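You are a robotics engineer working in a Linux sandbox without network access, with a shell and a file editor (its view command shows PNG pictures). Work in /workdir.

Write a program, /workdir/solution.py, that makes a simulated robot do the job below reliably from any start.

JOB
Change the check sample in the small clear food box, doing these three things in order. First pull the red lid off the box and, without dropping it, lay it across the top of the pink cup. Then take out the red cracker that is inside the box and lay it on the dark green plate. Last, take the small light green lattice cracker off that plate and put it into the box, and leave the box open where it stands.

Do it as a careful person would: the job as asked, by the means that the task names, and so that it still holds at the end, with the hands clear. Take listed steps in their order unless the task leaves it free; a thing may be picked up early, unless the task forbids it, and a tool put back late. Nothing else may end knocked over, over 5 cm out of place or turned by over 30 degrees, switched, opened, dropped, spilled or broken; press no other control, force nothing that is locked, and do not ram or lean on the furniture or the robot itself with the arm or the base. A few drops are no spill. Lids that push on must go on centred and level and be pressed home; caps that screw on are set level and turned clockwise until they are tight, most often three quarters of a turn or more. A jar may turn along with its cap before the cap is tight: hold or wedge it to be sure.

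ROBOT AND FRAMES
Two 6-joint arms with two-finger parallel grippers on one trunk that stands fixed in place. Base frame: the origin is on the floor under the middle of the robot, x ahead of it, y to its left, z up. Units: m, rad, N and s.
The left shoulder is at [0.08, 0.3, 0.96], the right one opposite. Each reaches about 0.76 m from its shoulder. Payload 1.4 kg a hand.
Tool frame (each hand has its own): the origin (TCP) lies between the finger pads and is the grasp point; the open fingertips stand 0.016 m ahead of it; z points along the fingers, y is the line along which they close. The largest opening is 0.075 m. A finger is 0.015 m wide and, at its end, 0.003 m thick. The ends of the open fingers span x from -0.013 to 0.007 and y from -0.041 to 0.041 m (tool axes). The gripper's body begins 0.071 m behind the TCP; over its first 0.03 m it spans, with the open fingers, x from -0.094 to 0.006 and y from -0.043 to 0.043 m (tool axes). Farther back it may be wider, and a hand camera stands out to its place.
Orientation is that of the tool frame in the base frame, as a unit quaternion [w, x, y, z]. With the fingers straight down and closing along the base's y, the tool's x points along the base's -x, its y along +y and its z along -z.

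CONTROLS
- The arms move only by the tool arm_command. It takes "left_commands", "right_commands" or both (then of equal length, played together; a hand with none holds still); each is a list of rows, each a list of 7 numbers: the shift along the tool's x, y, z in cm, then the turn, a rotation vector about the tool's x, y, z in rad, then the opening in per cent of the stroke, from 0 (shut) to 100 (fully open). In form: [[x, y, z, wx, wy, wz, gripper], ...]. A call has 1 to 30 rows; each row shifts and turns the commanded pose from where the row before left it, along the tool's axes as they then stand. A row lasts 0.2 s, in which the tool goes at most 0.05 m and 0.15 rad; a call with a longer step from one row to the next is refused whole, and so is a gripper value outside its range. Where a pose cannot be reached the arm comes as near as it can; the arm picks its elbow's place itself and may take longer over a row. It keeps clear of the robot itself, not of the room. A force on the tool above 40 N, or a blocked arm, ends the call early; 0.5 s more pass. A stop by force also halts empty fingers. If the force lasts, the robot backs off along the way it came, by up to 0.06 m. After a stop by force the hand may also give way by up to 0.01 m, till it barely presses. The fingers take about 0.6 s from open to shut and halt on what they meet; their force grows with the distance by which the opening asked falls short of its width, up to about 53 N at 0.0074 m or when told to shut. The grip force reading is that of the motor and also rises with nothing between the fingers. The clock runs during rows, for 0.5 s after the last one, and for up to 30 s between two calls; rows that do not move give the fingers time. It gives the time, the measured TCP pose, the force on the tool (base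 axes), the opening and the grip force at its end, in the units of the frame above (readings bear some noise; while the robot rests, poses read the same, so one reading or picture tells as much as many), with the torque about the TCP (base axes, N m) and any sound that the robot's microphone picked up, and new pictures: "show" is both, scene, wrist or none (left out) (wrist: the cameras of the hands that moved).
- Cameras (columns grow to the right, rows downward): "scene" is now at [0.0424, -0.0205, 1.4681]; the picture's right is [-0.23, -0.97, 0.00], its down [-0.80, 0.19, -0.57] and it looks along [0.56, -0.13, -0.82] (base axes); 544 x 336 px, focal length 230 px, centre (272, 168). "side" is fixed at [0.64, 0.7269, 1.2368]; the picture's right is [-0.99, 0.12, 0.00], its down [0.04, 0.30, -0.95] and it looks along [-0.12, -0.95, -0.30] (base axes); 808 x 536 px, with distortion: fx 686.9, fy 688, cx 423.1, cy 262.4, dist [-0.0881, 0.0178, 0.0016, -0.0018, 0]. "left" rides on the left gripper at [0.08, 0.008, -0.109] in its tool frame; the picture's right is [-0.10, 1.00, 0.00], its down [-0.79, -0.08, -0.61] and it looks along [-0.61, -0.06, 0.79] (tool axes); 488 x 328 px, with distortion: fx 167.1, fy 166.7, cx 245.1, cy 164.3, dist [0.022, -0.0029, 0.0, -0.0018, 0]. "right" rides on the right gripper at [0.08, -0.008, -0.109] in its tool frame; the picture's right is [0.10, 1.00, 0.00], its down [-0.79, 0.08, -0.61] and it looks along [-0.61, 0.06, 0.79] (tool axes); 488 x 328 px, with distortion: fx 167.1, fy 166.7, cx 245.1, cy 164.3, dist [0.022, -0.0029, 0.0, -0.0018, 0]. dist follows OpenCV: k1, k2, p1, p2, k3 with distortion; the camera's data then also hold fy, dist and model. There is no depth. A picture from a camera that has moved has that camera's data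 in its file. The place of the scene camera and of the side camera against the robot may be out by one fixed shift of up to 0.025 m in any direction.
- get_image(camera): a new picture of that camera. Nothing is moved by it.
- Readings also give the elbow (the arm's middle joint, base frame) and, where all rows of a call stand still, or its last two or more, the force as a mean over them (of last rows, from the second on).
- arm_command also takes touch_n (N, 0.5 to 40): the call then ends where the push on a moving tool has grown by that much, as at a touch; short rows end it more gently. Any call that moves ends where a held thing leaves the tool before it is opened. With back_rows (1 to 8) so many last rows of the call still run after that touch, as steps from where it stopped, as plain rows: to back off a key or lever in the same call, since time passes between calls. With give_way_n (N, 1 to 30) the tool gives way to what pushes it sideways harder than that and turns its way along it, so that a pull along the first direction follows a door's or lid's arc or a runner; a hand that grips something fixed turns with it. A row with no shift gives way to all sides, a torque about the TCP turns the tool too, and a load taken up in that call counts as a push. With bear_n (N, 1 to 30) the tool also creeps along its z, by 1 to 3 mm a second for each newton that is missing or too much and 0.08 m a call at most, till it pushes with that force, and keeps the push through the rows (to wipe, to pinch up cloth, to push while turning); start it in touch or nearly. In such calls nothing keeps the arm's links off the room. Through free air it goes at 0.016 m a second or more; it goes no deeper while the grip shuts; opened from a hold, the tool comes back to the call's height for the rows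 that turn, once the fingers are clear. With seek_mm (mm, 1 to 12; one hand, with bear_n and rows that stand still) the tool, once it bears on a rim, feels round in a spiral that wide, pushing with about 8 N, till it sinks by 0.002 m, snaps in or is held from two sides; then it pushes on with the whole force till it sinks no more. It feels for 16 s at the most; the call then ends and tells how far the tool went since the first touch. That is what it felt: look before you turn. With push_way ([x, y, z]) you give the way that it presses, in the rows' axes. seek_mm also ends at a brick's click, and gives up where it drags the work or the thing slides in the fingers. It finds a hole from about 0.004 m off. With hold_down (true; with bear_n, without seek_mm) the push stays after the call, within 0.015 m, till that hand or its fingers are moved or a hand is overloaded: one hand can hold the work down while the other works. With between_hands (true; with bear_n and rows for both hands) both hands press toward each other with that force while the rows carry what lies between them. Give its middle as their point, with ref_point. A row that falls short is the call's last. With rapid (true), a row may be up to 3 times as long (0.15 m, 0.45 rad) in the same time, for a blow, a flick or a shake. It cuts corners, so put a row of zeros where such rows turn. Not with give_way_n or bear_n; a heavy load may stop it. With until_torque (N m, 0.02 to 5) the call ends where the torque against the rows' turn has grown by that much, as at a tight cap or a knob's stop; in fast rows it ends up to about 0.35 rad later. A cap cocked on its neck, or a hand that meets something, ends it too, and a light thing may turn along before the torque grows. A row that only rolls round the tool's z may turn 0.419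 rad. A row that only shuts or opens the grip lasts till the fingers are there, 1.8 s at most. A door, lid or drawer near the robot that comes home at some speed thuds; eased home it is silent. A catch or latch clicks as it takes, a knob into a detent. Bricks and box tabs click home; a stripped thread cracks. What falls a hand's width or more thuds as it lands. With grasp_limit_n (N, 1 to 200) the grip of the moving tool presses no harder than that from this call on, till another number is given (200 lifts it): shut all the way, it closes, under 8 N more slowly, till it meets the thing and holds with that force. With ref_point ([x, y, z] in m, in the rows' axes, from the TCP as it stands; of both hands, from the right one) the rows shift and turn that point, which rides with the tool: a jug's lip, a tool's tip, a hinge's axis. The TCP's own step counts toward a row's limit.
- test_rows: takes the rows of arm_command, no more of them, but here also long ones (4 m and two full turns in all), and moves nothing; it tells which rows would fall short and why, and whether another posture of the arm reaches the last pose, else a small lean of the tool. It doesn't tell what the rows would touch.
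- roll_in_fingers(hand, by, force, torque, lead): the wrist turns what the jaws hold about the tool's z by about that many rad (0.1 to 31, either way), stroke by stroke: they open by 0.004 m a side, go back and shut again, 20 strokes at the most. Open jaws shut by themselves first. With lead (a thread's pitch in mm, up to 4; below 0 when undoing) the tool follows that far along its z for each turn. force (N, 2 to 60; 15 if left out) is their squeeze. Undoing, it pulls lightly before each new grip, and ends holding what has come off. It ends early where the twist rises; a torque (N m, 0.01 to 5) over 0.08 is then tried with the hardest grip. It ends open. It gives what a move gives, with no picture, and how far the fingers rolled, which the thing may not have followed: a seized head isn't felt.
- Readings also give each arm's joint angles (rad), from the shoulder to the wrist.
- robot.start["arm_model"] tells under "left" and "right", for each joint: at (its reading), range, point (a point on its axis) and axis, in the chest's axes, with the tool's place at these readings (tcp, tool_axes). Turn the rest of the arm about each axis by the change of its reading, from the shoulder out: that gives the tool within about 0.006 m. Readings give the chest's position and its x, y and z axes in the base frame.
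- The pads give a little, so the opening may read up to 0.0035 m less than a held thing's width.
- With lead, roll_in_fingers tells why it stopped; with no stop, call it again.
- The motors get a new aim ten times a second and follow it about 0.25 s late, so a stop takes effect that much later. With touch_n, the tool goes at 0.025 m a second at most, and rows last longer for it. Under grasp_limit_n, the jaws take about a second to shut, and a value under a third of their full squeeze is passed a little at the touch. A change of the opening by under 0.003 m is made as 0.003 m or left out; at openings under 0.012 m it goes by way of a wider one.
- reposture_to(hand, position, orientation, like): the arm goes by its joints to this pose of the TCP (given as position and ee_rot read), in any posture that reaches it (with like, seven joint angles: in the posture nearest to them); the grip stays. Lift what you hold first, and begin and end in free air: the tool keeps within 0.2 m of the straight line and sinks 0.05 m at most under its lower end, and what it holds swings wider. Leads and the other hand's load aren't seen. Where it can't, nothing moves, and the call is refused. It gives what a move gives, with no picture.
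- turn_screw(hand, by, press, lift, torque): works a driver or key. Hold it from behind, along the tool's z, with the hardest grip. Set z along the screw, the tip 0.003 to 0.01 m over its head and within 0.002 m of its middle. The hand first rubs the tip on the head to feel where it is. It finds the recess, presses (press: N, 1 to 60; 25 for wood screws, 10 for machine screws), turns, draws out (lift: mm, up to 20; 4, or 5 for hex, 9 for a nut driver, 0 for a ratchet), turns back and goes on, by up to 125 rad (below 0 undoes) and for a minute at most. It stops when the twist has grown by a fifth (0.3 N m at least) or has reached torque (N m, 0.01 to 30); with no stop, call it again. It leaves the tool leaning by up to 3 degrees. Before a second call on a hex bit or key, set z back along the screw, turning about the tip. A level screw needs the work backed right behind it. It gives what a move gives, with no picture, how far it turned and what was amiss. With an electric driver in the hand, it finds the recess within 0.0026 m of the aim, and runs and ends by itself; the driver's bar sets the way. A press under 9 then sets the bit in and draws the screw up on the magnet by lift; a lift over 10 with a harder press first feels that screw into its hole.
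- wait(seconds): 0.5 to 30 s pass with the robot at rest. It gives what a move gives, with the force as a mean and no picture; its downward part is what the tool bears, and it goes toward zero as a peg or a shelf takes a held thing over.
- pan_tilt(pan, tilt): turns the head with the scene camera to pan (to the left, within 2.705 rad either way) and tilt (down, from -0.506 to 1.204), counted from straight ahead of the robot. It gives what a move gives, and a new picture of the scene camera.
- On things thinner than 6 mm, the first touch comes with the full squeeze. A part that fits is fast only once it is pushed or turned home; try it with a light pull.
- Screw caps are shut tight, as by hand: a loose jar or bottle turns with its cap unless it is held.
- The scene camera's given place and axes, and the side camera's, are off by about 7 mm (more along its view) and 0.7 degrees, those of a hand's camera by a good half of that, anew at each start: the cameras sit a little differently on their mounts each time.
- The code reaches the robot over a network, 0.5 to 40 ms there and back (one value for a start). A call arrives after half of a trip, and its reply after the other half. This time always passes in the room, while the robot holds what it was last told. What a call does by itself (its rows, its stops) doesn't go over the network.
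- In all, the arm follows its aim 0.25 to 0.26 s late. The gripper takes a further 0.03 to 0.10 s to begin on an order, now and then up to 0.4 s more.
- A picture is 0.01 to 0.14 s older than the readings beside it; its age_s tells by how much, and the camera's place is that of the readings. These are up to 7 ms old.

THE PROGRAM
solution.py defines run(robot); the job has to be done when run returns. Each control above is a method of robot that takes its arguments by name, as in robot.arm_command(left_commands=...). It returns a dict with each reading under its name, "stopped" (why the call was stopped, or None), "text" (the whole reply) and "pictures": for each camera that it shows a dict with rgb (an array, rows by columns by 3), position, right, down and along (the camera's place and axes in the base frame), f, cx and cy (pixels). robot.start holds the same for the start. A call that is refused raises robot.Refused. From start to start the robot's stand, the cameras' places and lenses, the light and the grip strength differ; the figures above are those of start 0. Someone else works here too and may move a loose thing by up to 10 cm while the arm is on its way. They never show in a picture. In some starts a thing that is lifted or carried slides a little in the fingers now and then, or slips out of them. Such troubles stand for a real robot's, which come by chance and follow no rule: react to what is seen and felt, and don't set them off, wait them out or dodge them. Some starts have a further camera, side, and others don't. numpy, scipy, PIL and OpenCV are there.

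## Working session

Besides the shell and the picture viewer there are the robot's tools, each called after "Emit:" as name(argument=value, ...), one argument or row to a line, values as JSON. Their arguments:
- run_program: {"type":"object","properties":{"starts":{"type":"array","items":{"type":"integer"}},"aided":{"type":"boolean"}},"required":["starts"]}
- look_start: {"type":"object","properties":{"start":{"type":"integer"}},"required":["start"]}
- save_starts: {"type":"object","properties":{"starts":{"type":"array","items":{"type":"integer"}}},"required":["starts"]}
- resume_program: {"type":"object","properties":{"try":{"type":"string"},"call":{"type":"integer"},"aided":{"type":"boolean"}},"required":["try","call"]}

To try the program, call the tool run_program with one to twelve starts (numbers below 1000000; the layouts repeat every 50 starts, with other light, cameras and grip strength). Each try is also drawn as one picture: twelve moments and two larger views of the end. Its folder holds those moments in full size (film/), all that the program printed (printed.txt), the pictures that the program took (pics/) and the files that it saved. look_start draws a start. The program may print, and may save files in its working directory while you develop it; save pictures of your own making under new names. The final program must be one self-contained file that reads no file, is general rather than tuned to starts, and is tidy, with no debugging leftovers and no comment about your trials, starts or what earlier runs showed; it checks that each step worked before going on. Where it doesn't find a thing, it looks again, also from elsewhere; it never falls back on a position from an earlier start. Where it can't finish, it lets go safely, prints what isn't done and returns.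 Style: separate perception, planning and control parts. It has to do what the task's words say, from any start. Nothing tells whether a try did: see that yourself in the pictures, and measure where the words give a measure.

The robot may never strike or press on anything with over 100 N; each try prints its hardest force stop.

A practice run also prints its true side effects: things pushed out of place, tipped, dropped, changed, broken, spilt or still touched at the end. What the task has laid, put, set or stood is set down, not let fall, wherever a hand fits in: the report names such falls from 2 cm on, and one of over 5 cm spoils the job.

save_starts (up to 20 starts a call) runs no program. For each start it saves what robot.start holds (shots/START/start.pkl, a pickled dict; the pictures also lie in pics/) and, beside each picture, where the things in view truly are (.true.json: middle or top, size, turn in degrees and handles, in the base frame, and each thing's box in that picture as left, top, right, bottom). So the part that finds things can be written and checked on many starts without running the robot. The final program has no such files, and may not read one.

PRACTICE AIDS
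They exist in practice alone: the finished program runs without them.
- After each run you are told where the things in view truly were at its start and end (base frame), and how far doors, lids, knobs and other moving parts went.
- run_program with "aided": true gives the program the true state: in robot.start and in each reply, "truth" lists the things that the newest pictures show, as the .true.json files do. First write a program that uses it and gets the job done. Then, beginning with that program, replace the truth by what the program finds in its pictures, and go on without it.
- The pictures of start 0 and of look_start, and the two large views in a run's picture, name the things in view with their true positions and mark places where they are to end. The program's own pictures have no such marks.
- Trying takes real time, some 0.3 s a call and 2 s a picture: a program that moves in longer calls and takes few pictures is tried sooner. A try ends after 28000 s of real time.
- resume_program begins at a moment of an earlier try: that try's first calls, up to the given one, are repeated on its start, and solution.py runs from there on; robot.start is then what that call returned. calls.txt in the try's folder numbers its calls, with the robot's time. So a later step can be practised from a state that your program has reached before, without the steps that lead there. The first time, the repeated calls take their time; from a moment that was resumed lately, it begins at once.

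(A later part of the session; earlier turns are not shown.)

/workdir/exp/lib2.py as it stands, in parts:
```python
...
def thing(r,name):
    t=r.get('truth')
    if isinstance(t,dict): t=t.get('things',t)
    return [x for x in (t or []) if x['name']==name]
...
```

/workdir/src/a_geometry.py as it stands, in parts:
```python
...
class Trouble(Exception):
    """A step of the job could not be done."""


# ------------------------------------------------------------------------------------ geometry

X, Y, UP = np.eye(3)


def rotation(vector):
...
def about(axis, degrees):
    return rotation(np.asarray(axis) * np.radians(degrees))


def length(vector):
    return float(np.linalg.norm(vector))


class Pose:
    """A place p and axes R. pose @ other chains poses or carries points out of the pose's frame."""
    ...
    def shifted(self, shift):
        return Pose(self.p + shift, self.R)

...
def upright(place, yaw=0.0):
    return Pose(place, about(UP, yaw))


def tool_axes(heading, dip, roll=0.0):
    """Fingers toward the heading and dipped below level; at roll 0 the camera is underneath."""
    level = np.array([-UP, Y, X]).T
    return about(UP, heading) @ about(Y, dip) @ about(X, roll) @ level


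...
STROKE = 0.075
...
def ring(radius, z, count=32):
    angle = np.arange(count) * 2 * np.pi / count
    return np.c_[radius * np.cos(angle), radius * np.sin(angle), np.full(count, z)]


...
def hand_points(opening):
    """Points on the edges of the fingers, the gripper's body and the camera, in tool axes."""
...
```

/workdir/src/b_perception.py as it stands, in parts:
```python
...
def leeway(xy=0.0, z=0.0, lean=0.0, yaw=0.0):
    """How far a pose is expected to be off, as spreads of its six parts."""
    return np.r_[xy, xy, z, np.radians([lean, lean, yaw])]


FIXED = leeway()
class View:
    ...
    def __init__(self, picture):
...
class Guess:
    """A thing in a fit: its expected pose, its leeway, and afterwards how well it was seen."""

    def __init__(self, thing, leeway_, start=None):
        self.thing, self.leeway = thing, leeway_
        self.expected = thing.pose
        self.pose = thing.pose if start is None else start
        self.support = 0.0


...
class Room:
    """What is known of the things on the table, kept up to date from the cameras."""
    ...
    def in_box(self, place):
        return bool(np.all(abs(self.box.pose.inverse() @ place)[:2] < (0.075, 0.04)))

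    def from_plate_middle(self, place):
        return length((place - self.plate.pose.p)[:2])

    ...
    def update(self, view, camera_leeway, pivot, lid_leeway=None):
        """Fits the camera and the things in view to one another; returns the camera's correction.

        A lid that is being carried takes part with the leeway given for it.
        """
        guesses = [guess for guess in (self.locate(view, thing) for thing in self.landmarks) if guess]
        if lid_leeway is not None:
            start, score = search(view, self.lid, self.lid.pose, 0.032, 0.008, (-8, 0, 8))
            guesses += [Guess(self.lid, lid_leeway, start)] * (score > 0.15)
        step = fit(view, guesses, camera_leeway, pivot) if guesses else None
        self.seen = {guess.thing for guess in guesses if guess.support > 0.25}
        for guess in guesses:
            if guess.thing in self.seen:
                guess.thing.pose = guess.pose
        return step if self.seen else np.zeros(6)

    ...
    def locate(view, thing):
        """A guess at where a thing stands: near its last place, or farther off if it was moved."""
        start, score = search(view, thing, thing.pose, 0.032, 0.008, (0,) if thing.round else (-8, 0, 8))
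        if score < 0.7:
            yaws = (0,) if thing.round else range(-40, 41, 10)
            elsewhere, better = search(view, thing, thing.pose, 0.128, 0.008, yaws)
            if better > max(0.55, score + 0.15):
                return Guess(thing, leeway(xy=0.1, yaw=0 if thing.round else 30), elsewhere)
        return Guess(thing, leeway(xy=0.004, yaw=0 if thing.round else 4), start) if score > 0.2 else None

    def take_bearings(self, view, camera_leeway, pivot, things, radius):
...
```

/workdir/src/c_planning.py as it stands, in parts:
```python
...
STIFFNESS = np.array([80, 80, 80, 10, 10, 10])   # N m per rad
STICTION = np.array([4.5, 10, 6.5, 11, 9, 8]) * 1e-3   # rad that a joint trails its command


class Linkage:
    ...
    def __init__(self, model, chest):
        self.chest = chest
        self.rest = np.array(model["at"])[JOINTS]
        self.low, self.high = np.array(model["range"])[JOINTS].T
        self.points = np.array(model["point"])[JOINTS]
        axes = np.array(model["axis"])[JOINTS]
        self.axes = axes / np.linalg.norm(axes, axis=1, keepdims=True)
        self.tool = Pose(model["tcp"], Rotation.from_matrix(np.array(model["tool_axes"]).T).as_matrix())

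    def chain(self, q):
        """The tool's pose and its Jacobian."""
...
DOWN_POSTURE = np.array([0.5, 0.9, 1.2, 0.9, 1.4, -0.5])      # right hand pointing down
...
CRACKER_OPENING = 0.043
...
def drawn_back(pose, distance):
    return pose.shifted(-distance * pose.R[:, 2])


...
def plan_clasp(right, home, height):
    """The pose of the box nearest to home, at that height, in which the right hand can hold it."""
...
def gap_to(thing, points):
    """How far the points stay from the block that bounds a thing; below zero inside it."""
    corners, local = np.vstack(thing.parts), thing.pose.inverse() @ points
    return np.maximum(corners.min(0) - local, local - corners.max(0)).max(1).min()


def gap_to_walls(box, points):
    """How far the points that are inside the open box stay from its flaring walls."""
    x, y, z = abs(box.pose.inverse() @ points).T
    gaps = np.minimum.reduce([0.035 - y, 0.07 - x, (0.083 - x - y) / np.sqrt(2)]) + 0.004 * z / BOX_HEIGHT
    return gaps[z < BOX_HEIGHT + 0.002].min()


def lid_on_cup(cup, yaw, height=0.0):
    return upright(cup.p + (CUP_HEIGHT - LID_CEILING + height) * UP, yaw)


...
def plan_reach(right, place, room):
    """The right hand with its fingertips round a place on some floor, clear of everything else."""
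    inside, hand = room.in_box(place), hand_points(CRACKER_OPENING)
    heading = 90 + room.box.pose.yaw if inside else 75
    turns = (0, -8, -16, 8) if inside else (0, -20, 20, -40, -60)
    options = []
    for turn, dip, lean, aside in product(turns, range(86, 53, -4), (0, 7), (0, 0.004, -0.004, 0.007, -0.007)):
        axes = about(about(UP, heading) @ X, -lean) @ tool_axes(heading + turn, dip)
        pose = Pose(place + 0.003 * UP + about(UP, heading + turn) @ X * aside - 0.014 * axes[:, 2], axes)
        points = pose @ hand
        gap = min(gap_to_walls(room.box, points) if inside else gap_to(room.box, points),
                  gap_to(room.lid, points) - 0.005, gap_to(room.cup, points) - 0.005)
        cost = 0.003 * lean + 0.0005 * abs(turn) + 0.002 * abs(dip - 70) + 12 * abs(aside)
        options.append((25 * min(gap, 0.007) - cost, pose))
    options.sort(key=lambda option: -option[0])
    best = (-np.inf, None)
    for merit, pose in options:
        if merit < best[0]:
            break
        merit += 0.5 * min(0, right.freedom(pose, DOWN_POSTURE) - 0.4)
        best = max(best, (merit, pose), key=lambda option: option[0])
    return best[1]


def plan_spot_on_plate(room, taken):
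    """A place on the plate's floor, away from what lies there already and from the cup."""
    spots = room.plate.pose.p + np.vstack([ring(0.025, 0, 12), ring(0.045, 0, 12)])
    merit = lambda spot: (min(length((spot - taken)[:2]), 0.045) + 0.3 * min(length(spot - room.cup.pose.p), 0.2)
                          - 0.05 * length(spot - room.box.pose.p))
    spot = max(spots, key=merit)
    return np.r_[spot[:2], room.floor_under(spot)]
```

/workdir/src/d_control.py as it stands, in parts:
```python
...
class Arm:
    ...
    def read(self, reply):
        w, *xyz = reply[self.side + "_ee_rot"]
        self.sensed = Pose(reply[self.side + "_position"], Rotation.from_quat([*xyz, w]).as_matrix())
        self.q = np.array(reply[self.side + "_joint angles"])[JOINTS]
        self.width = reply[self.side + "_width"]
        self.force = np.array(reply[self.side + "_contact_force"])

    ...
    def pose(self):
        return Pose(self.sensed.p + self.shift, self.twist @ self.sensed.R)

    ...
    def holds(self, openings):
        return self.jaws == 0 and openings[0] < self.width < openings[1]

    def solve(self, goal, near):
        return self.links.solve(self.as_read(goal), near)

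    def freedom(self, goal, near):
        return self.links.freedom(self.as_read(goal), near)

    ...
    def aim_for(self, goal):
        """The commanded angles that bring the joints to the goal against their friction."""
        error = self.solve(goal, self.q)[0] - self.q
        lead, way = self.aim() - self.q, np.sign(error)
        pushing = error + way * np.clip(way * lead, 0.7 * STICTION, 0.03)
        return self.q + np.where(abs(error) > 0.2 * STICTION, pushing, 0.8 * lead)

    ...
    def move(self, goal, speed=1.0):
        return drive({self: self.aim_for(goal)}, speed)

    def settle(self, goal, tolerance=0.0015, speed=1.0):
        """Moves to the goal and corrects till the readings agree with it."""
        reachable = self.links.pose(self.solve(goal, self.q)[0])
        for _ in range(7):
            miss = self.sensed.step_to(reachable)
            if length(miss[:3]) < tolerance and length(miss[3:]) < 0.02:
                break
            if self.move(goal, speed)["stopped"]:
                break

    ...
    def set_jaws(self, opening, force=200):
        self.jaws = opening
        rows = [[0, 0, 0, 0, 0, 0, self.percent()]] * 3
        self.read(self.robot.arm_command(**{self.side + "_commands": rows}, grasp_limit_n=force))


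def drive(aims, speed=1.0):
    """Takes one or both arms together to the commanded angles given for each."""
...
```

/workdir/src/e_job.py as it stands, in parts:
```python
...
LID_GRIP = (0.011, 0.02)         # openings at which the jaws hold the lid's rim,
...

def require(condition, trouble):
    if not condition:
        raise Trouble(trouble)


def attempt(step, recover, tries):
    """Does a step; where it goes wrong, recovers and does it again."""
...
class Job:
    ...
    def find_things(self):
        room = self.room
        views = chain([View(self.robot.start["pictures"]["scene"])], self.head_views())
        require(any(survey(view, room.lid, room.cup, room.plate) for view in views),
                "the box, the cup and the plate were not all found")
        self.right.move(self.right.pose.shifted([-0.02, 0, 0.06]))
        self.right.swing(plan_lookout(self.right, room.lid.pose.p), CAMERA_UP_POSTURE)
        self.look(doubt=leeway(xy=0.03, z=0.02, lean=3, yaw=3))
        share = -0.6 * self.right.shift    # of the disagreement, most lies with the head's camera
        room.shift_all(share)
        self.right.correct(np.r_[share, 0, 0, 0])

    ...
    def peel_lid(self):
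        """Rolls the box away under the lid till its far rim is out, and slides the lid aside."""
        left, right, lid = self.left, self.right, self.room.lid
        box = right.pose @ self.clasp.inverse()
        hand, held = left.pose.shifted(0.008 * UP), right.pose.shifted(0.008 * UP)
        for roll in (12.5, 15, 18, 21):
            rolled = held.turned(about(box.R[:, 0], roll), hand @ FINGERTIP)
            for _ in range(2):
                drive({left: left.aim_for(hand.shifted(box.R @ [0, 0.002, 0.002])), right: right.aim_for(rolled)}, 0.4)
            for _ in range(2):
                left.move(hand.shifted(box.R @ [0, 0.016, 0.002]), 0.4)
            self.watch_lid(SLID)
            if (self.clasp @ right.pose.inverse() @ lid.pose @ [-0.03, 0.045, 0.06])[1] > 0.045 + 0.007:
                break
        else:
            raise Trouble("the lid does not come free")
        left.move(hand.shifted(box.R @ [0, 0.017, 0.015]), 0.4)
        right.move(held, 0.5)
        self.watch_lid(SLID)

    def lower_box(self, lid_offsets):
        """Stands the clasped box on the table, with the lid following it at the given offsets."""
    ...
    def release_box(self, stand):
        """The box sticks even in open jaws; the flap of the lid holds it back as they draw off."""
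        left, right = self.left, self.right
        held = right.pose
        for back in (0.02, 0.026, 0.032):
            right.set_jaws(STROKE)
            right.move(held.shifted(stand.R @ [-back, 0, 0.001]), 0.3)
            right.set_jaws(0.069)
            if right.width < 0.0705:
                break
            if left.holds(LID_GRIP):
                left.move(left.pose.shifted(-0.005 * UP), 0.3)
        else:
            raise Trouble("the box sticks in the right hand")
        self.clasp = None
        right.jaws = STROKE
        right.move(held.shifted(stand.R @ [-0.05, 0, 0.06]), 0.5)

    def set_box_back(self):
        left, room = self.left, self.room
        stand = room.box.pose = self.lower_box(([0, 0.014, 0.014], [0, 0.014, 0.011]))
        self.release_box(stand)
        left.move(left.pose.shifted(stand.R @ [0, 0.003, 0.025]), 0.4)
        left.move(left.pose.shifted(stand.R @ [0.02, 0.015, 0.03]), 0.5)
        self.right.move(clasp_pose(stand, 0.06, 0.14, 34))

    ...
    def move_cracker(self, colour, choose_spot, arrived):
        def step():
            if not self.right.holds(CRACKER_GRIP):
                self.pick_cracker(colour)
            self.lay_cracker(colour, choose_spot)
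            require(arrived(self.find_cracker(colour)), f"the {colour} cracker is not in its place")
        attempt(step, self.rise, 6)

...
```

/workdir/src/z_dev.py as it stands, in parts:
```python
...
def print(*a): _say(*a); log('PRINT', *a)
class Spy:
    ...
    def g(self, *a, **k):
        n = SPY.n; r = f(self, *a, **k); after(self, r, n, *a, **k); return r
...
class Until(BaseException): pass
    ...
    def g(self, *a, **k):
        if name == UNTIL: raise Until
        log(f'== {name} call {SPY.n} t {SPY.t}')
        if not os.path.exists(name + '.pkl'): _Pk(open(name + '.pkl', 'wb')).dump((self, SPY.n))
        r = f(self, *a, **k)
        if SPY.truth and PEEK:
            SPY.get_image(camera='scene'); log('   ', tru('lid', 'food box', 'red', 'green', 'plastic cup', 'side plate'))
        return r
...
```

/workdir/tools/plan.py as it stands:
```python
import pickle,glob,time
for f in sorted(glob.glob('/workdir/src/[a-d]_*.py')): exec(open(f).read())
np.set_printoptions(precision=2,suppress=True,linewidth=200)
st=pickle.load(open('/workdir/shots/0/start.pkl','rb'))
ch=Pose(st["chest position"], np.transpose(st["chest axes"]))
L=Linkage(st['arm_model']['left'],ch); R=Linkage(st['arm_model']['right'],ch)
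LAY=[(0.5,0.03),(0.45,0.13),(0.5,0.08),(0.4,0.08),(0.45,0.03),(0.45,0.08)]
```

View /workdir/view/a.png

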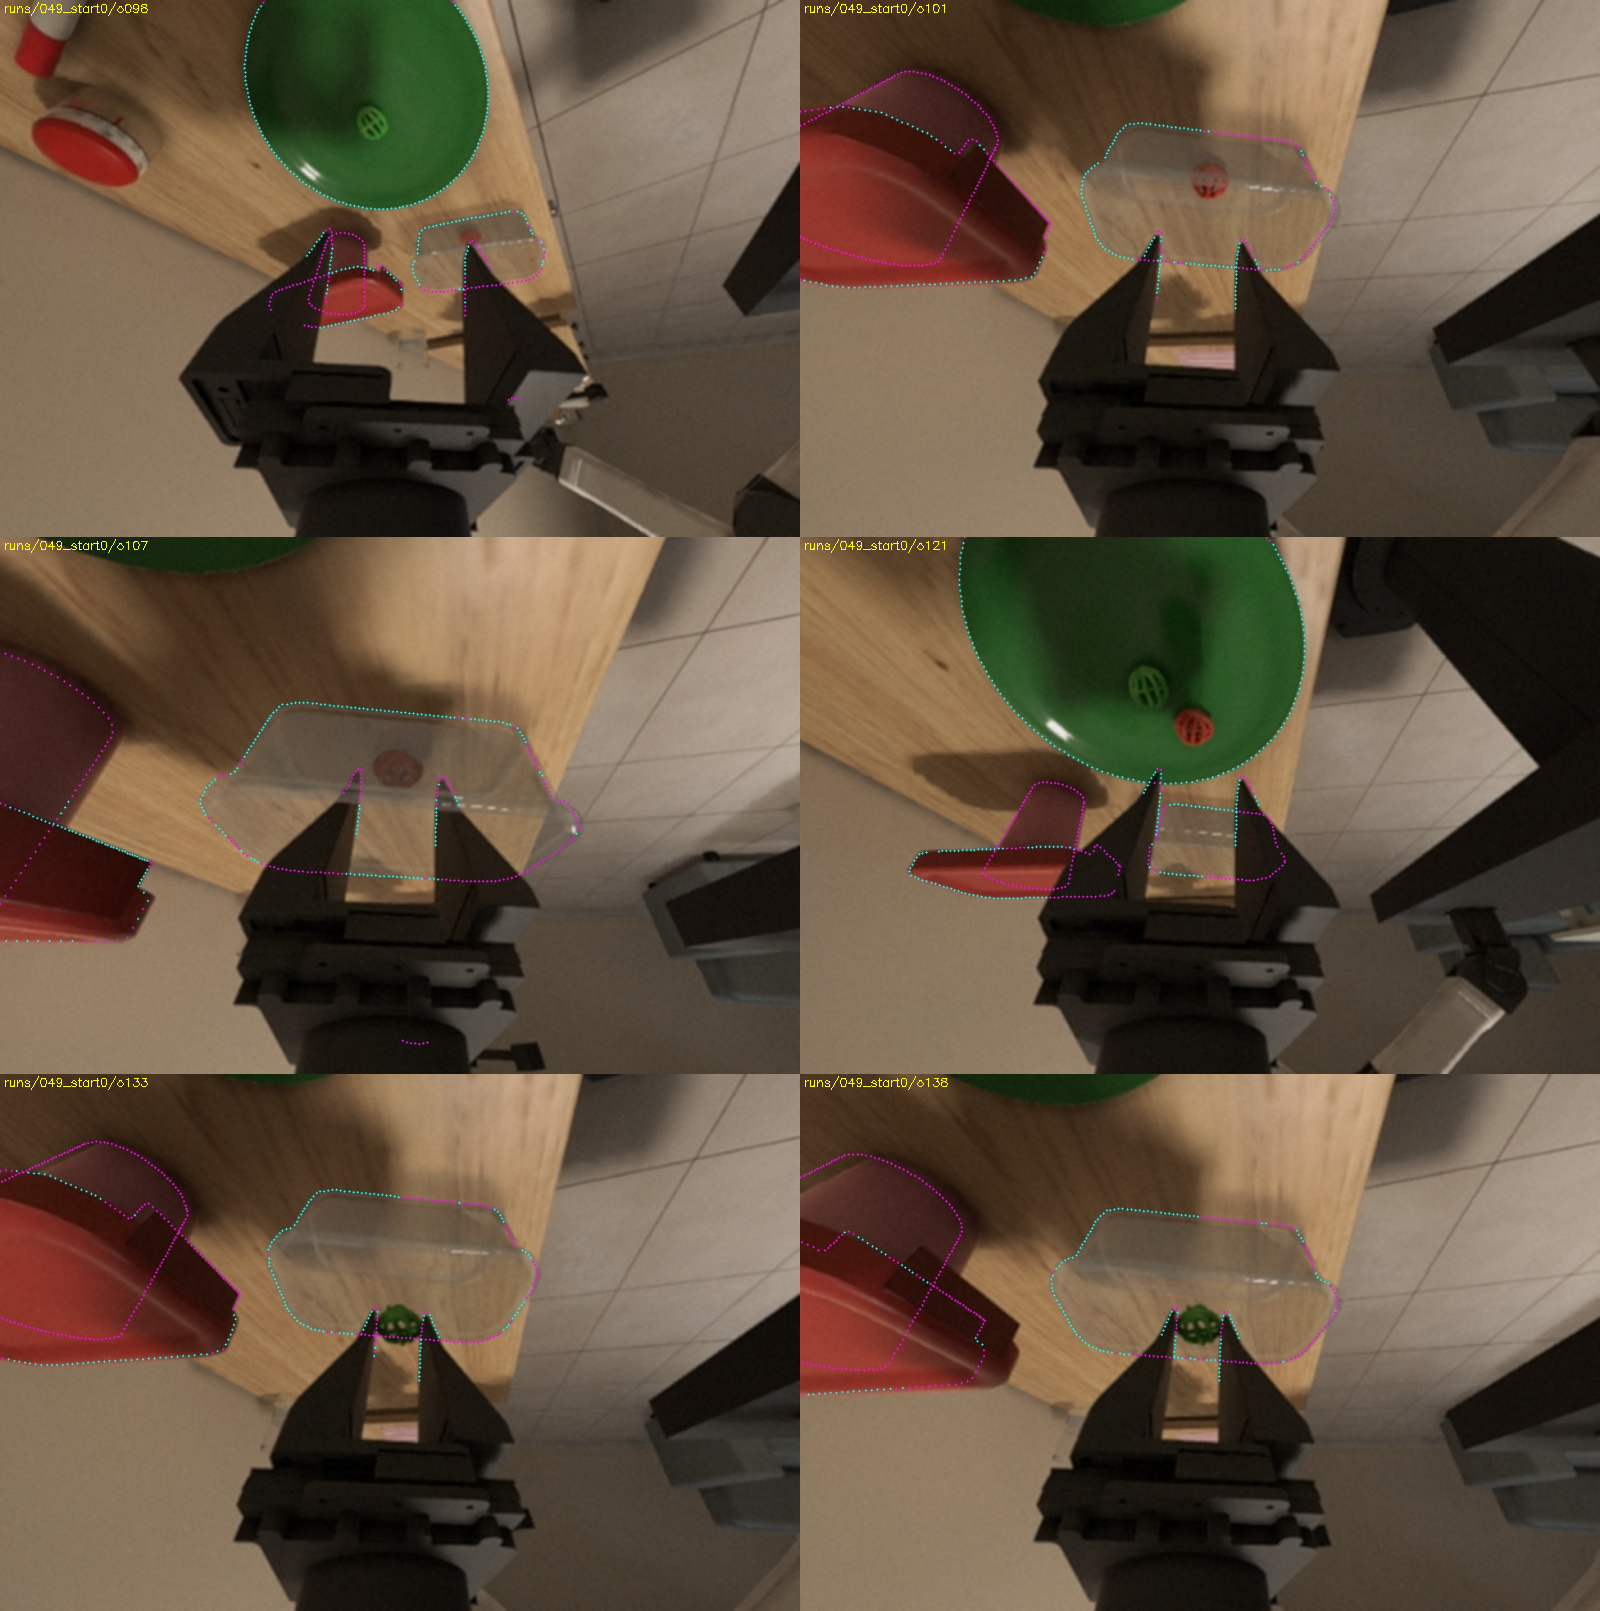

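```bash
cd /workdir && cp -r src exp/src_v2 && python3 - <<'EOF'
import re
def sub(f, a, b):
    s = open(f).read(); assert s.count(a) == 1, (f, a, s.count(a)); open(f, 'w').write(s.replace(a, b))
c='src/c_planning.py'; b='src/b_perception.py'; d='src/d_control.py'; e='src/e_job.py'
sub(c, '''# rad that a joint trails its command
''', '''# rad that a joint trails its command
LEAST_ELBOW_BEND = 0.55                          # a straighter arm cannot be steered or feel forces
''')
sub(c, '''        self.points = np.array(model["point"])''', '''        self.low[2] = LEAST_ELBOW_BEND
        self.points = np.array(model["point"])''')
sub(c, '''        merit += 0.5 * min(0, right.freedom(pose, DOWN_POSTURE) - 0.4)
        best = max(best, (merit, pose), key=lambda option: option[0])
    return best[1]
''', '''        merit += 0.5 * min(0, right.freedom(pose, DOWN_POSTURE) - 0.15)
        best = max(best, (merit, pose), key=lambda option: option[0])
    require(right.freedom(best[1], DOWN_POSTURE) > -0.05, "the right hand cannot reach that far")
    return best[1]
''')
sub(c, '''def plan_spot_on_plate(room, taken):
    """A place on the plate's floor, away from what lies there already and from the cup."""
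    spots = room.plate.pose.p + np.vstack([ring(0.025, 0, 12), ring(0.045, 0, 12)])
    merit = lambda spot: (min(length((spot - taken)[:2]), 0.045) + 0.3 * min(length(spot - room.cup.pose.p), 0.2)
                          - 0.05 * length(spot - room.box.pose.p))
''', '''def plan_spot_on_plate(room, taken, chosen):
    """A place on the plate's floor, away from what lies there and from the cup; best the one chosen before."""
    spots = room.plate.pose.p + np.vstack([ring(0.025, 0, 12), ring(0.045, 0, 12)])
    merit = lambda spot: (min(length((spot - taken)[:2]), 0.045) + 0.3 * min(length(spot - room.cup.pose.p), 0.2)
                          - 0.05 * length(spot - room.box.pose.p) + 0.01 * (length((spot - chosen)[:2]) < 0.01))
''')
sub(e, '''def require(condition, trouble):
    if not condition:
        raise Trouble(trouble)


''', '')
sub('src/a_geometry.py', '''could not be done."""

''', '''could not be done."""


def require(condition, trouble):
    if not condition:
        raise Trouble(trouble)

''')
sub(e, '''        room = self.room
        self.move_cracker("red", lambda: plan_spot_on_plate(room, self.crackers["green"]),
                          lambda place: room.from_plate_middle(place) < 0.08)
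''', '''        room, chosen = self.room, [self.room.box.pose.p]

        def choose_spot():
            chosen[0] = plan_spot_on_plate(room, self.crackers["green"], chosen[0])
            return chosen[0]

        self.move_cracker("red", choose_spot, lambda place: room.from_plate_middle(place) < 0.08)
''')
# perception: things half hidden keep their place; far finds need more support
sub(b, '''    def __init__(self, thing, leeway_, start=None):
        self.thing, self.leeway = thing, leeway_
        self.expected = thing.pose
        self.pose = thing.pose if start is None else start
        self.support = 0.0
''', '''    def __init__(self, thing, leeway_, start=None, needed=0.25):
        self.thing, self.leeway, self.needed = thing, leeway_, needed
        self.expected = thing.pose
        self.pose = thing.pose if start is None else start
        self.support = 0.0
''')
sub(b, "if guess.support > 0.25}", "if guess.support > guess.needed}")
sub(b, '''                return Guess(thing, leeway(xy=0.1, yaw=0 if thing.round else 30), elsewhere)
        return Guess(thing, leeway(xy=0.004, yaw=0 if thing.round else 4), start) if score > 0.2 else None
''', '''                return Guess(thing, leeway(xy=0.1, yaw=0 if thing.round else 30), elsewhere, 0.6)
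        if score > 0.4:
            return Guess(thing, leeway(xy=0.004, yaw=0 if thing.round else 4), start)
        return Guess(thing, FIXED) if score > 0.2 else None
''')
sub(d, '''        return drive({self: self.aim_for(goal)}, speed)
''', '''        return drive({self: self.aim_for(goal)}, speed)
''')
sub(e, "left.move(hand.shifted(box.R @ [0, 0.017, 0.015]), 0.4)", "left.move(hand.shifted(box.R @ [0, 0.017, 0.006]), 0.4)")
sub(e, "self.lower_box(([0, 0.014, 0.014], [0, 0.014, 0.011]))", "self.lower_box(([0, 0.014, 0.007], [0, 0.014, 0.005]))")
sub(e, '''            right.set_jaws(STROKE)
            right.move(held.shifted(stand.R @ [-back, 0, 0.001]), 0.3)
            right.set_jaws(0.069)
            if right.width < 0.0705:
                break
            if left.holds(LID_GRIP):
                left.move(left.pose.shifted(-0.005 * UP), 0.3)
''', '''            right.set_jaws(STROKE)
            right.move(held, 0.3)
            if left.holds(LID_GRIP):
                left.press(-0.005 * UP)
            right.move(held.shifted(stand.R @ [-back, 0, 0.001]), 0.3)
            right.set_jaws(0.069)
            if right.width < 0.0705:
                break
''')
sub(d, '''    def settle(self''', '''    def press(self, shift):
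        """Leads the command farther, whether or not the hand can follow."""
        drive({self: self.links.solve(self.command.shifted(shift), self.q)[0]}, 0.3)

    def settle(self''')
EOF
python3 /tmp/p2.py | grep -v "gaps by" | cut -c1-200
```

```text
(0.5, 0.03) look -16 handover [0.5  0.03 0.83] -18 pinch -62 2 0.04 box [0.5  0.03 0.8 ] -16 lidyaw -10 gap 0.019 (array([ 0.2 ,  1.37,  0.88, -0.65,  0.51,  1.54]), 4.6046260225248677e-10)Traceback (most recent call last):
  File "/tmp/p2.py", line 9, in <module>
    spot=plan_spot_on_plate(r,r.plate.pose.p)
TypeError: plan_spot_on_plate() missing 1 required positional argument: 'chosen'
```

```bash
cd /workdir && sed -i 's/plan_spot_on_plate(r,r.plate.pose.p)/plan_spot_on_plate(r,r.plate.pose.p,r.box.pose.p)/' /tmp/p2.py && cp /tmp/p2.py tools/p2.py && python3 /tmp/p2.py | grep -v "gaps by" | cut -c1-150
```

```text
(0.5, 0.03) look -16 handover [0.5  0.03 0.83] -18 pinch -62 2 0.04 box [0.5  0.03 0.8 ] -16 lidyaw -10 gap 0.019 (array([ 0.2 ,  1.37,  0.88, -0.65, 
     c 0.08s [ 0.11  0.39 -0.91] aside [0. 0. 3.] wall 7.2 lid 33.5 free 0.33 hover 0.35 
     -y 0.22s [ 0.2   0.16 -0.97] aside [2.85 6.39 3.  ] wall 4.0 lid 37.9 free 0.13 hover 0.06 
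     +y 0.07s [ 0.11  0.39 -0.91] aside [-1.93 -6.73  3.  ] wall 5.2 lid 33.5 free 0.21 hover 0.25 Traceback (most recent call last):
  File "/tmp/p2.py", line 11, in <module>
    t=time.time(); g=plan_reach(R,p,r); t=time.time()-t; P=g@hand_points(0.043)
                     ~~~~~~~~~~^^^^^^^
  File "<string>", line 157, in plan_reach
  File "<string>", line 26, in require
Trouble: the right hand cannot reach that far
```

```bash
cd /workdir && cat > /tmp/q.py <<'EOF'
exec(open('/workdir/tools/plan.py').read())
print(R.points, R.axes, R.rest, R.tool.p)
for q3 in np.arange(0.0,1.05,0.1):
    q=np.array([0.6,1.1,q3,1.2,1.2,-0.7]); P,J=R.chain(q)
    print(round(q3,2), P.p, np.linalg.svd(J,compute_uv=False)[-1].round(4), np.linalg.det(J).round(4))
EOF
python3 /tmp/q.py; grep -h "settle r" runs/049_start1/log.txt runs/048_start0/log.txt | awk -F'q ' '{split($2,a,","); if (a[3]+0<0.6) print}' | cut -c1-150; grep -A3 "113\b" runs/049_start2/calls.txt | head -8 | cut -c1-300
```

```text
[[ 0.06 -0.3  -0.04]
 [ 0.08 -0.3   0.  ]
 [ 0.2  -0.3   0.24]
 [ 0.44 -0.3   0.17]
 [ 0.48 -0.3   0.09]
 [ 0.44 -0.3   0.06]] [[ 0.    0.    1.  ]
 [ 0.01  1.    0.  ]
 [ 0.01  1.    0.  ]
 [ 0.01  1.    0.  ]
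 [-1.    0.01 -0.  ]
 [ 0.   -0.01 -1.  ]] [-0.01  0.47  1.63  1.04  1.58 -0.  ] [ 0.4  -0.3  -0.08]
0.0 [0.54 0.07 1.06] 0.0246 0.0074
0.1 [0.54 0.07 1.03] 0.0143 0.0044
0.2 [0.53 0.06 0.99] 0.0041 0.0013
0.3 [0.52 0.06 0.96] 0.0061 -0.0019
0.4 [0.51 0.05 0.93] 0.0162 -0.0052
0.5 [0.5  0.04 0.9 ] 0.0263 -0.0084
0.6 [0.48 0.03 0.87] 0.0364 -0.0114
0.7 [0.46 0.01 0.84] 0.0463 -0.0143
0.8 [0.44 0.   0.82] 0.0561 -0.0168
0.9 [ 0.42 -0.01  0.8 ] 0.0657 -0.019
1.0 [ 0.39 -0.03  0.78] 0.0752 -0.0207
[112] settle r n2 miss [ 0.5  1.  -0.4] [-0.1 -0.2  0.1] q [0.74, 1.07, 0.54, 1.2, 1.26, -0.64]
[114] settle r n1 miss [-2.9 -3.9  1.7] [ 13.6 -13.    0.3] q [0.83, 1.16, 0.28, 1.34, 1.48, -0.59]
[117] settle r n2 miss [-1.5 -2.8 -1.6] [ 10.8 -10.    0.1] q [0.83, 1.22, 0.26, 1.35, 1.48, -0.57]
[125] settle r n7 miss [-2.3 -3.1 -1.9] [ 9.2 -8.4 -0. ] q [0.84, 1.32, 0.25, 1.29, 1.48, -0.58]
[133] settle r n7 miss [-1.6 -0.4  3. ] [ 9.1 -8.2  0.3] q [0.83, 1.32, 0.32, 1.2, 1.45, -0.57]
[186] settle r n2 miss [1.8 1.5 0.2] [ 0.1 -0.2  0.1] q [0.76, 1.17, 0.59, 1.06, 1.27, -0.64]
[191] settle r n5 miss [0.5 0.7 1.5] [ 0.1 -0.3 -0.1] q [0.77, 1.2, 0.58, 1.04, 1.27, -0.63]
[129] settle r n7 miss [-1.1  0.  -3.7] [-0.4  0.2 -0.1] q [0.6, 1.21, 0.3, 1.35, 1.33, -0.69]
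[138] settle r n7 miss [-0.8  0.6 -0.6] [ 0.  -0.1  0.1] q [0.61, 1.14, 0.59, 1.11, 1.33, -0.68]
113 123.0 s arm_command
114 123.0 s get_image
115 127.4 s arm_command
116 127.4 s get_image
```

```bash
cd /workdir && python3 - <<'EOF'
def sub(f, a, b):
    s = open(f).read(); assert s.count(a) == 1, (f, a, s.count(a)); open(f, 'w').write(s.replace(a, b))
c='src/c_planning.py'
sub(c, "turns = (0, -8, -16, 8) if inside", "turns = (0, -10, -20, -30, -40, 10) if inside")
sub(c, "range(86, 53, -4), (0, 7),", "range(86, 49, -4), (0, 7, 14),")
EOF
cat > tools/p2.py <<'EOF'
exec(open('/workdir/tools/plan.py').read())
for c in LAY+[(0.55,0.1),(0.5,0.16)]:
    home=upright([*c,0.8]); r=Room(); r.plate.pose=upright(home.p+[0.01,-0.21,0]); r.cup.pose=upright(home.p+[0.16,-0.08,0])
    r.box.pose=plan_clasp(R,home,0); r.lid.pose=lid_on_cup(r.cup.pose,-8)
    print(c,'box',r.box.pose.p,round(r.box.pose.yaw))
    spot=plan_spot_on_plate(r,r.plate.pose.p,r.box.pose.p)
    for name,p in [('c',r.box.pose@[0,0,0.004]),('-y',r.box.pose@[0,-0.019,0.004]),('+y',r.box.pose@[0,0.019,0.004]),('+x',r.box.pose@[0.03,0,0.004])]:
        t=time.time()
        try: g=plan_reach(R,p,r)
        except Trouble as e: print('    ',name,e); continue
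        t=time.time()-t; P=g@hand_points(0.043)
        print('    ',name,f'{t:.2f}s',g.R[:,2],'jaw',g.R[:,1],'aside',(g@[0,0,0.014]-p)*1e3,'wall',round(1e3*(gap_to_walls(r.box,P) if r.in_box(p) else gap_to(r.box,P)),1),'lid',round(1e3*gap_to(r.lid,P),1),'free',round(R.freedom(g,DOWN_POSTURE),2),'hover',round(R.freedom(drawn_back(g,0.09),DOWN_POSTURE),2))
EOF
python3 tools/p2.py
```

```text
(0.5, 0.03) box [0.5  0.03 0.8 ] -16
     c 0.17s [ 0.11  0.39 -0.91] jaw [-0.96  0.28  0.  ] aside [0. 0. 3.] wall 7.2 lid 31.8 free 0.33 hover 0.35
     -y 0.30s [ 0.17  0.17 -0.97] jaw [-0.95  0.27 -0.12] aside [1.93 6.73 3.  ] wall 3.7 lid 43.0 free 0.12 hover 0.02
     +y 0.17s [ 0.11  0.39 -0.91] jaw [-0.96  0.28  0.  ] aside [-1.93 -6.73  3.  ] wall 5.2 lid 31.4 free 0.21 hover 0.25
     +x 0.17s [ 0.31  0.27 -0.91] jaw [-0.93  0.27 -0.24] aside [0. 0. 3.] wall 5.8 lid 27.9 free 0.4 hover 0.53
(0.45, 0.13) box [0.45 0.13 0.8 ] -6
     c 0.27s [ 0.21  0.32 -0.93] jaw [-0.95  0.27 -0.12] aside [0. 0. 3.] wall 6.4 lid 43.2 free -0.01 hover 0.17
     -y the right hand cannot reach that far
     +y 0.23s [ 0.15  0.39 -0.91] jaw [-0.99  0.1  -0.12] aside [-0.73 -6.96  3.  ] wall 2.8 lid 43.0 free 0.01 hover 0.22
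     +x 0.21s [ 0.26  0.32 -0.91] jaw [-0.96  0.1  -0.24] aside [0. 0. 3.] wall 5.8 lid 22.3 free -0.04 hover 0.19
(0.5, 0.08) box [0.5  0.08 0.8 ] -12
     c 0.30s [ 0.24  0.29 -0.93] jaw [-0.92  0.37 -0.12] aside [0. 0. 3.] wall 6.4 lid 40.0 free -0.01 hover 0.15
     -y the right hand cannot reach that far
     +y 0.23s [ 0.19  0.37 -0.91] jaw [-0.97  0.21 -0.12] aside [-1.46 -6.85  3.  ] wall 2.8 lid 45.6 free -0.01 hover 0.2
     +x 0.22s [ 0.29  0.29 -0.91] jaw [-0.95  0.2  -0.24] aside [0. 0. 3.] wall 5.8 lid 25.7 free -0.04 hover 0.18
(0.4, 0.08) box [0.41 0.08 0.8 ] -4
     c 0.17s [ 0.02  0.34 -0.94] jaw [-1.    0.07  0.  ] aside [0. 0. 3.] wall 12.1 lid 17.2 free 0.49 hover 0.44
     -y 0.18s [ 0.01  0.14 -0.99] jaw [-1.    0.07  0.  ] aside [0. 0. 3.] wall 5.8 lid 17.5 free 0.15 hover -0.1
     +y 0.17s [ 0.03  0.41 -0.91] jaw [-1.    0.07  0.  ] aside [-0.49 -6.98  3.  ] wall 5.2 lid 17.5 free 0.54 hover 0.54
     +x 0.17s [ 0.31  0.32 -0.9 ] jaw [-0.94  0.24 -0.24] aside [0. 0. 3.] wall 3.5 lid 11.9 free 0.72 hover 0.82
(0.45, 0.03) box [0.45 0.03 0.8 ] -10
     c 0.17s [ 0.06  0.34 -0.94] jaw [-0.98  0.17  0.  ] aside [0. 0. 3.] wall 12.1 lid 34.2 free 0.57 hover 0.48
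     -y 0.18s [ 0.02  0.14 -0.99] jaw [-0.98  0.17  0.  ] aside [0. 0. 3.] wall 5.8 lid 34.3 free 0.28 hover -0.01
     +y 0.17s [ 0.07  0.4  -0.91] jaw [-0.98  0.17  0.  ] aside [-1.22 -6.89  3.  ] wall 5.2 lid 34.2 free 0.61 hover 0.58
     +x 0.17s [ 0.28  0.3  -0.91] jaw [-0.96  0.17 -0.24] aside [0. 0. 3.] wall 5.8 lid 24.5 free 0.75 hover 0.79
(0.45, 0.08) box [0.45 0.08 0.8 ] -8
     c 0.17s [ 0.05  0.34 -0.94] jaw [-0.99  0.14  0.  ] aside [0. 0. 3.] wall 12.1 lid 35.1 free 0.21 hover 0.16
     -y 0.24s [ 0.04  0.27 -0.96] jaw [-0.99  0.14  0.  ] aside [0.97 6.93 3.  ] wall 4.3 lid 35.1 free 0.12 hover -0.02
     +y 0.17s [ 0.06  0.4  -0.91] jaw [-0.99  0.14  0.  ] aside [-0.97 -6.93  3.  ] wall 5.2 lid 35.1 free 0.28 hover 0.31
     +x 0.18s [ 0.27  0.31 -0.91] jaw [-0.96  0.14 -0.24] aside [0. 0. 3.] wall 5.8 lid 23.3 free 0.46 hover 0.58
(0.55, 0.1) box [0.55 0.1  0.8 ] -16
     c the right hand cannot reach that far
     -y the right hand cannot reach that far
     +y the right hand cannot reach that far
     +x the right hand cannot reach that far
(0.5, 0.16) box [0.5  0.16 0.8 ] -8
     c the right hand cannot reach that far
     -y the right hand cannot reach that far
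     +y the right hand cannot reach that far
     +x the right hand cannot reach that far
```

```bash
cd /workdir && cat > /tmp/p3.py <<'EOF'
exec(open('/workdir/tools/plan.py').read())
def plan_reach2(arm, side, place, room):
    post = DOWN_POSTURE if side>0 else np.array([-0.5,0.9,1.2,0.9,np.pi-1.4,0.5])
    inside, hand = room.in_box(place), hand_points(CRACKER_OPENING)
    heading = side*90 + room.box.pose.yaw if inside else side*75
    turns = (0, -10, -20, -30, 10) if inside else (0, -20, 20, -40, -60)
    options = []
    for turn, dip, lean, aside in product(turns, range(86, 49, -4), (0, 7, 14), (0, 0.004, -0.004, 0.007, -0.007)):
        axes = about(about(UP, heading) @ X, -side*lean) @ tool_axes(heading + side*turn, dip)
        pose = Pose(place + 0.003 * UP + about(UP, heading + side*turn) @ X * aside - 0.014 * axes[:, 2], axes)
        points = pose @ hand
        gap = min(gap_to_walls(room.box, points) if inside else gap_to(room.box, points),
                  gap_to(room.lid, points) - 0.005, gap_to(room.cup, points) - 0.005)
        cost = 0.003 * lean + 0.0005 * abs(turn) + 0.002 * abs(dip - 70) + 12 * abs(aside)
        options.append((25 * min(gap, 0.007) - cost, pose, (turn,dip,lean,aside,round(gap*1e3,1))))
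    options.sort(key=lambda option: -option[0])
    best = (-np.inf, None)
    for merit, pose, info in options:
        if merit < best[0]: break
        f=arm.freedom(pose, post)
        merit += 0.5 * min(0, f - 0.15)
        best = max(best, (merit, pose, info, f), key=lambda option: option[0])
    return best
for c in LAY+[(0.55,0.1),(0.5,0.16)]:
    home=upright([*c,0.8]); r=Room(); r.plate.pose=upright(home.p+[0.01,-0.21,0]); r.cup.pose=upright(home.p+[0.16,-0.08,0])
    r.box.pose=plan_clasp(R,home,0); r.lid.pose=lid_on_cup(r.cup.pose,-8)
    print(c,'box',r.box.pose.p,round(r.box.pose.yaw))
    spot=plan_spot_on_plate(r,r.plate.pose.p,r.box.pose.p)
    for name,p in [('c',r.box.pose@[0,0,0.004]),('-y',r.box.pose@[0,-0.019,0.004]),('green',r.plate.pose@[0,0,0.006]),('spot',spot)]:
        print('   ',name.ljust(6),*[f"{n} m{b[0]:.2f} {tuple(float(x) for x in b[2])} f{b[3]:.2f}".ljust(55) for n,b in (('R',plan_reach2(R,1,p,r)),('L',plan_reach2(L,-1,p,r)))])
EOF
python3 /tmp/p3.py
```

```text
(0.5, 0.03) box [0.5  0.03 0.8 ] -16
    c      R m0.17 (0.0, 66.0, 0.0, 0.0, 7.2) f0.33                L m0.18 (0.0, 70.0, 0.0, 0.0, 12.1) f0.25              
    -y     R m-0.04 (0.0, 78.0, 7.0, 0.007, 3.7) f0.12             L m0.04 (0.0, 66.0, 0.0, -0.007, 5.2) f0.28            
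    green  R m0.18 (0.0, 70.0, 0.0, 0.0, 37.3) f0.70               L m0.10 (-20.0, 50.0, 7.0, 0.0, 39.2) f0.18            
    spot   R m0.18 (0.0, 70.0, 0.0, 0.0, 26.5) f0.81               L m0.14 (0.0, 54.0, 0.0, 0.0, 6.8) f0.17               
(0.45, 0.13) box [0.45 0.13 0.8 ] -6
    c      R m0.06 (-10.0, 70.0, 7.0, 0.0, 6.4) f-0.01             L m0.18 (0.0, 70.0, 0.0, 0.0, 12.1) f0.72              
    -y     R m-0.20 (0.0, 78.0, 0.0, 0.004, 5.7) f-0.41            L m0.04 (0.0, 66.0, 0.0, -0.007, 5.2) f0.75            
    green  R m0.18 (0.0, 70.0, 0.0, 0.0, 37.3) f0.83               L m0.17 (0.0, 66.0, 0.0, 0.0, 28.5) f0.35              
    spot   R m0.18 (0.0, 70.0, 0.0, 0.0, 26.5) f0.91               L m0.18 (0.0, 70.0, 0.0, 0.0, 20.1) f0.62              
(0.5, 0.08) box [0.5  0.08 0.8 ] -12
    c      R m0.05 (-10.0, 70.0, 7.0, 0.0, 6.4) f-0.01             L m0.18 (0.0, 70.0, 0.0, 0.0, 12.1) f0.48              
    -y     R m-0.21 (0.0, 78.0, 0.0, 0.004, 5.7) f-0.42            L m0.04 (0.0, 66.0, 0.0, -0.007, 5.2) f0.51            
    green  R m0.18 (0.0, 70.0, 0.0, 0.0, 37.3) f0.70               L m0.13 (-20.0, 54.0, 0.0, 0.0, 32.7) f0.23            
    spot   R m0.18 (0.0, 70.0, 0.0, 0.0, 26.5) f0.81               L m0.16 (0.0, 62.0, 0.0, 0.0, 15.0) f0.20              
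(0.4, 0.08) box [0.41 0.08 0.8 ] -4
    c      R m0.18 (0.0, 70.0, 0.0, 0.0, 12.1) f0.49               L m0.18 (0.0, 70.0, 0.0, 0.0, 11.2) f0.82              
    -y     R m0.12 (0.0, 82.0, 0.0, 0.0, 5.8) f0.15                L m0.04 (0.0, 66.0, 0.0, -0.007, 5.2) f0.87            
    green  R m0.18 (0.0, 70.0, 0.0, 0.0, 37.3) f0.96               L m0.17 (0.0, 70.0, 0.0, 0.0, 35.2) f0.13              
    spot   R m0.18 (0.0, 70.0, 0.0, 0.0, 26.5) f1.03               L m0.18 (0.0, 70.0, 0.0, 0.0, 20.1) f0.61              
(0.45, 0.03) box [0.45 0.03 0.8 ] -10
    c      R m0.18 (0.0, 70.0, 0.0, 0.0, 12.1) f0.57               L m0.18 (0.0, 70.0, 0.0, 0.0, 12.1) f0.64              
    -y     R m0.12 (0.0, 82.0, 0.0, 0.0, 5.8) f0.28                L m0.04 (0.0, 66.0, 0.0, -0.007, 5.2) f0.68            
    green  R m0.18 (0.0, 70.0, 0.0, 0.0, 37.3) f0.84               L m0.13 (-20.0, 54.0, 0.0, 0.0, 32.7) f0.22            
    spot   R m0.18 (0.0, 70.0, 0.0, 0.0, 26.5) f0.93               L m0.16 (0.0, 62.0, 0.0, 0.0, 13.8) f0.22              
(0.45, 0.08) box [0.45 0.08 0.8 ] -8
    c      R m0.18 (0.0, 70.0, 0.0, 0.0, 12.1) f0.21               L m0.18 (0.0, 70.0, 0.0, 0.0, 12.1) f0.69              
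    -y     R m0.00 (0.0, 74.0, 0.0, 0.007, 4.3) f0.12              L m0.04 (0.0, 66.0, 0.0, -0.007, 5.2) f0.73            
    green  R m0.18 (0.0, 70.0, 0.0, 0.0, 37.3) f0.85               L m0.15 (0.0, 58.0, 0.0, 0.0, 15.5) f0.33              
    spot   R m0.18 (0.0, 70.0, 0.0, 0.0, 26.5) f0.93               L m0.18 (0.0, 70.0, 0.0, 0.0, 20.4) f0.27              
(0.55, 0.1) box [0.55 0.1  0.8 ] -16
    c      R m-0.20 (-10.0, 70.0, 7.0, 0.0, 6.4) f-0.53            L m0.13 (-10.0, 70.0, 7.0, 0.0, 6.4) f0.48             
    -y     R m-0.46 (0.0, 74.0, 0.0, 0.007, 4.3) f-0.80            L m-0.04 (0.0, 66.0, 7.0, -0.007, 2.8) f0.40           
    green  R m0.18 (0.0, 70.0, 0.0, 0.0, 37.3) f0.20               L m0.12 (-40.0, 50.0, 0.0, 0.0, 40.4) f0.15            
    spot   R m0.18 (0.0, 70.0, 0.0, 0.0, 26.5) f0.53               L m0.14 (-20.0, 58.0, 0.0, 0.0, 30.6) f0.25            
(0.5, 0.16) box [0.5  0.16 0.8 ] -8
    c      R m-0.23 (-10.0, 70.0, 7.0, 0.0, 6.4) f-0.57            L m0.18 (0.0, 70.0, 0.0, 0.0, 12.1) f0.55              
    -y     R m-0.48 (0.0, 78.0, 0.0, 0.004, 5.7) f-0.96            L m0.04 (0.0, 66.0, 0.0, -0.007, 5.2) f0.56            
    green  R m0.18 (0.0, 70.0, 0.0, 0.0, 37.3) f0.50               L m0.16 (0.0, 62.0, 0.0, 0.0, 22.0) f0.25              
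    spot   R m0.18 (0.0, 70.0, 0.0, 0.0, 26.5) f0.70               L m0.18 (0.0, 70.0, 0.0, 0.0, 20.4) f0.44              
```

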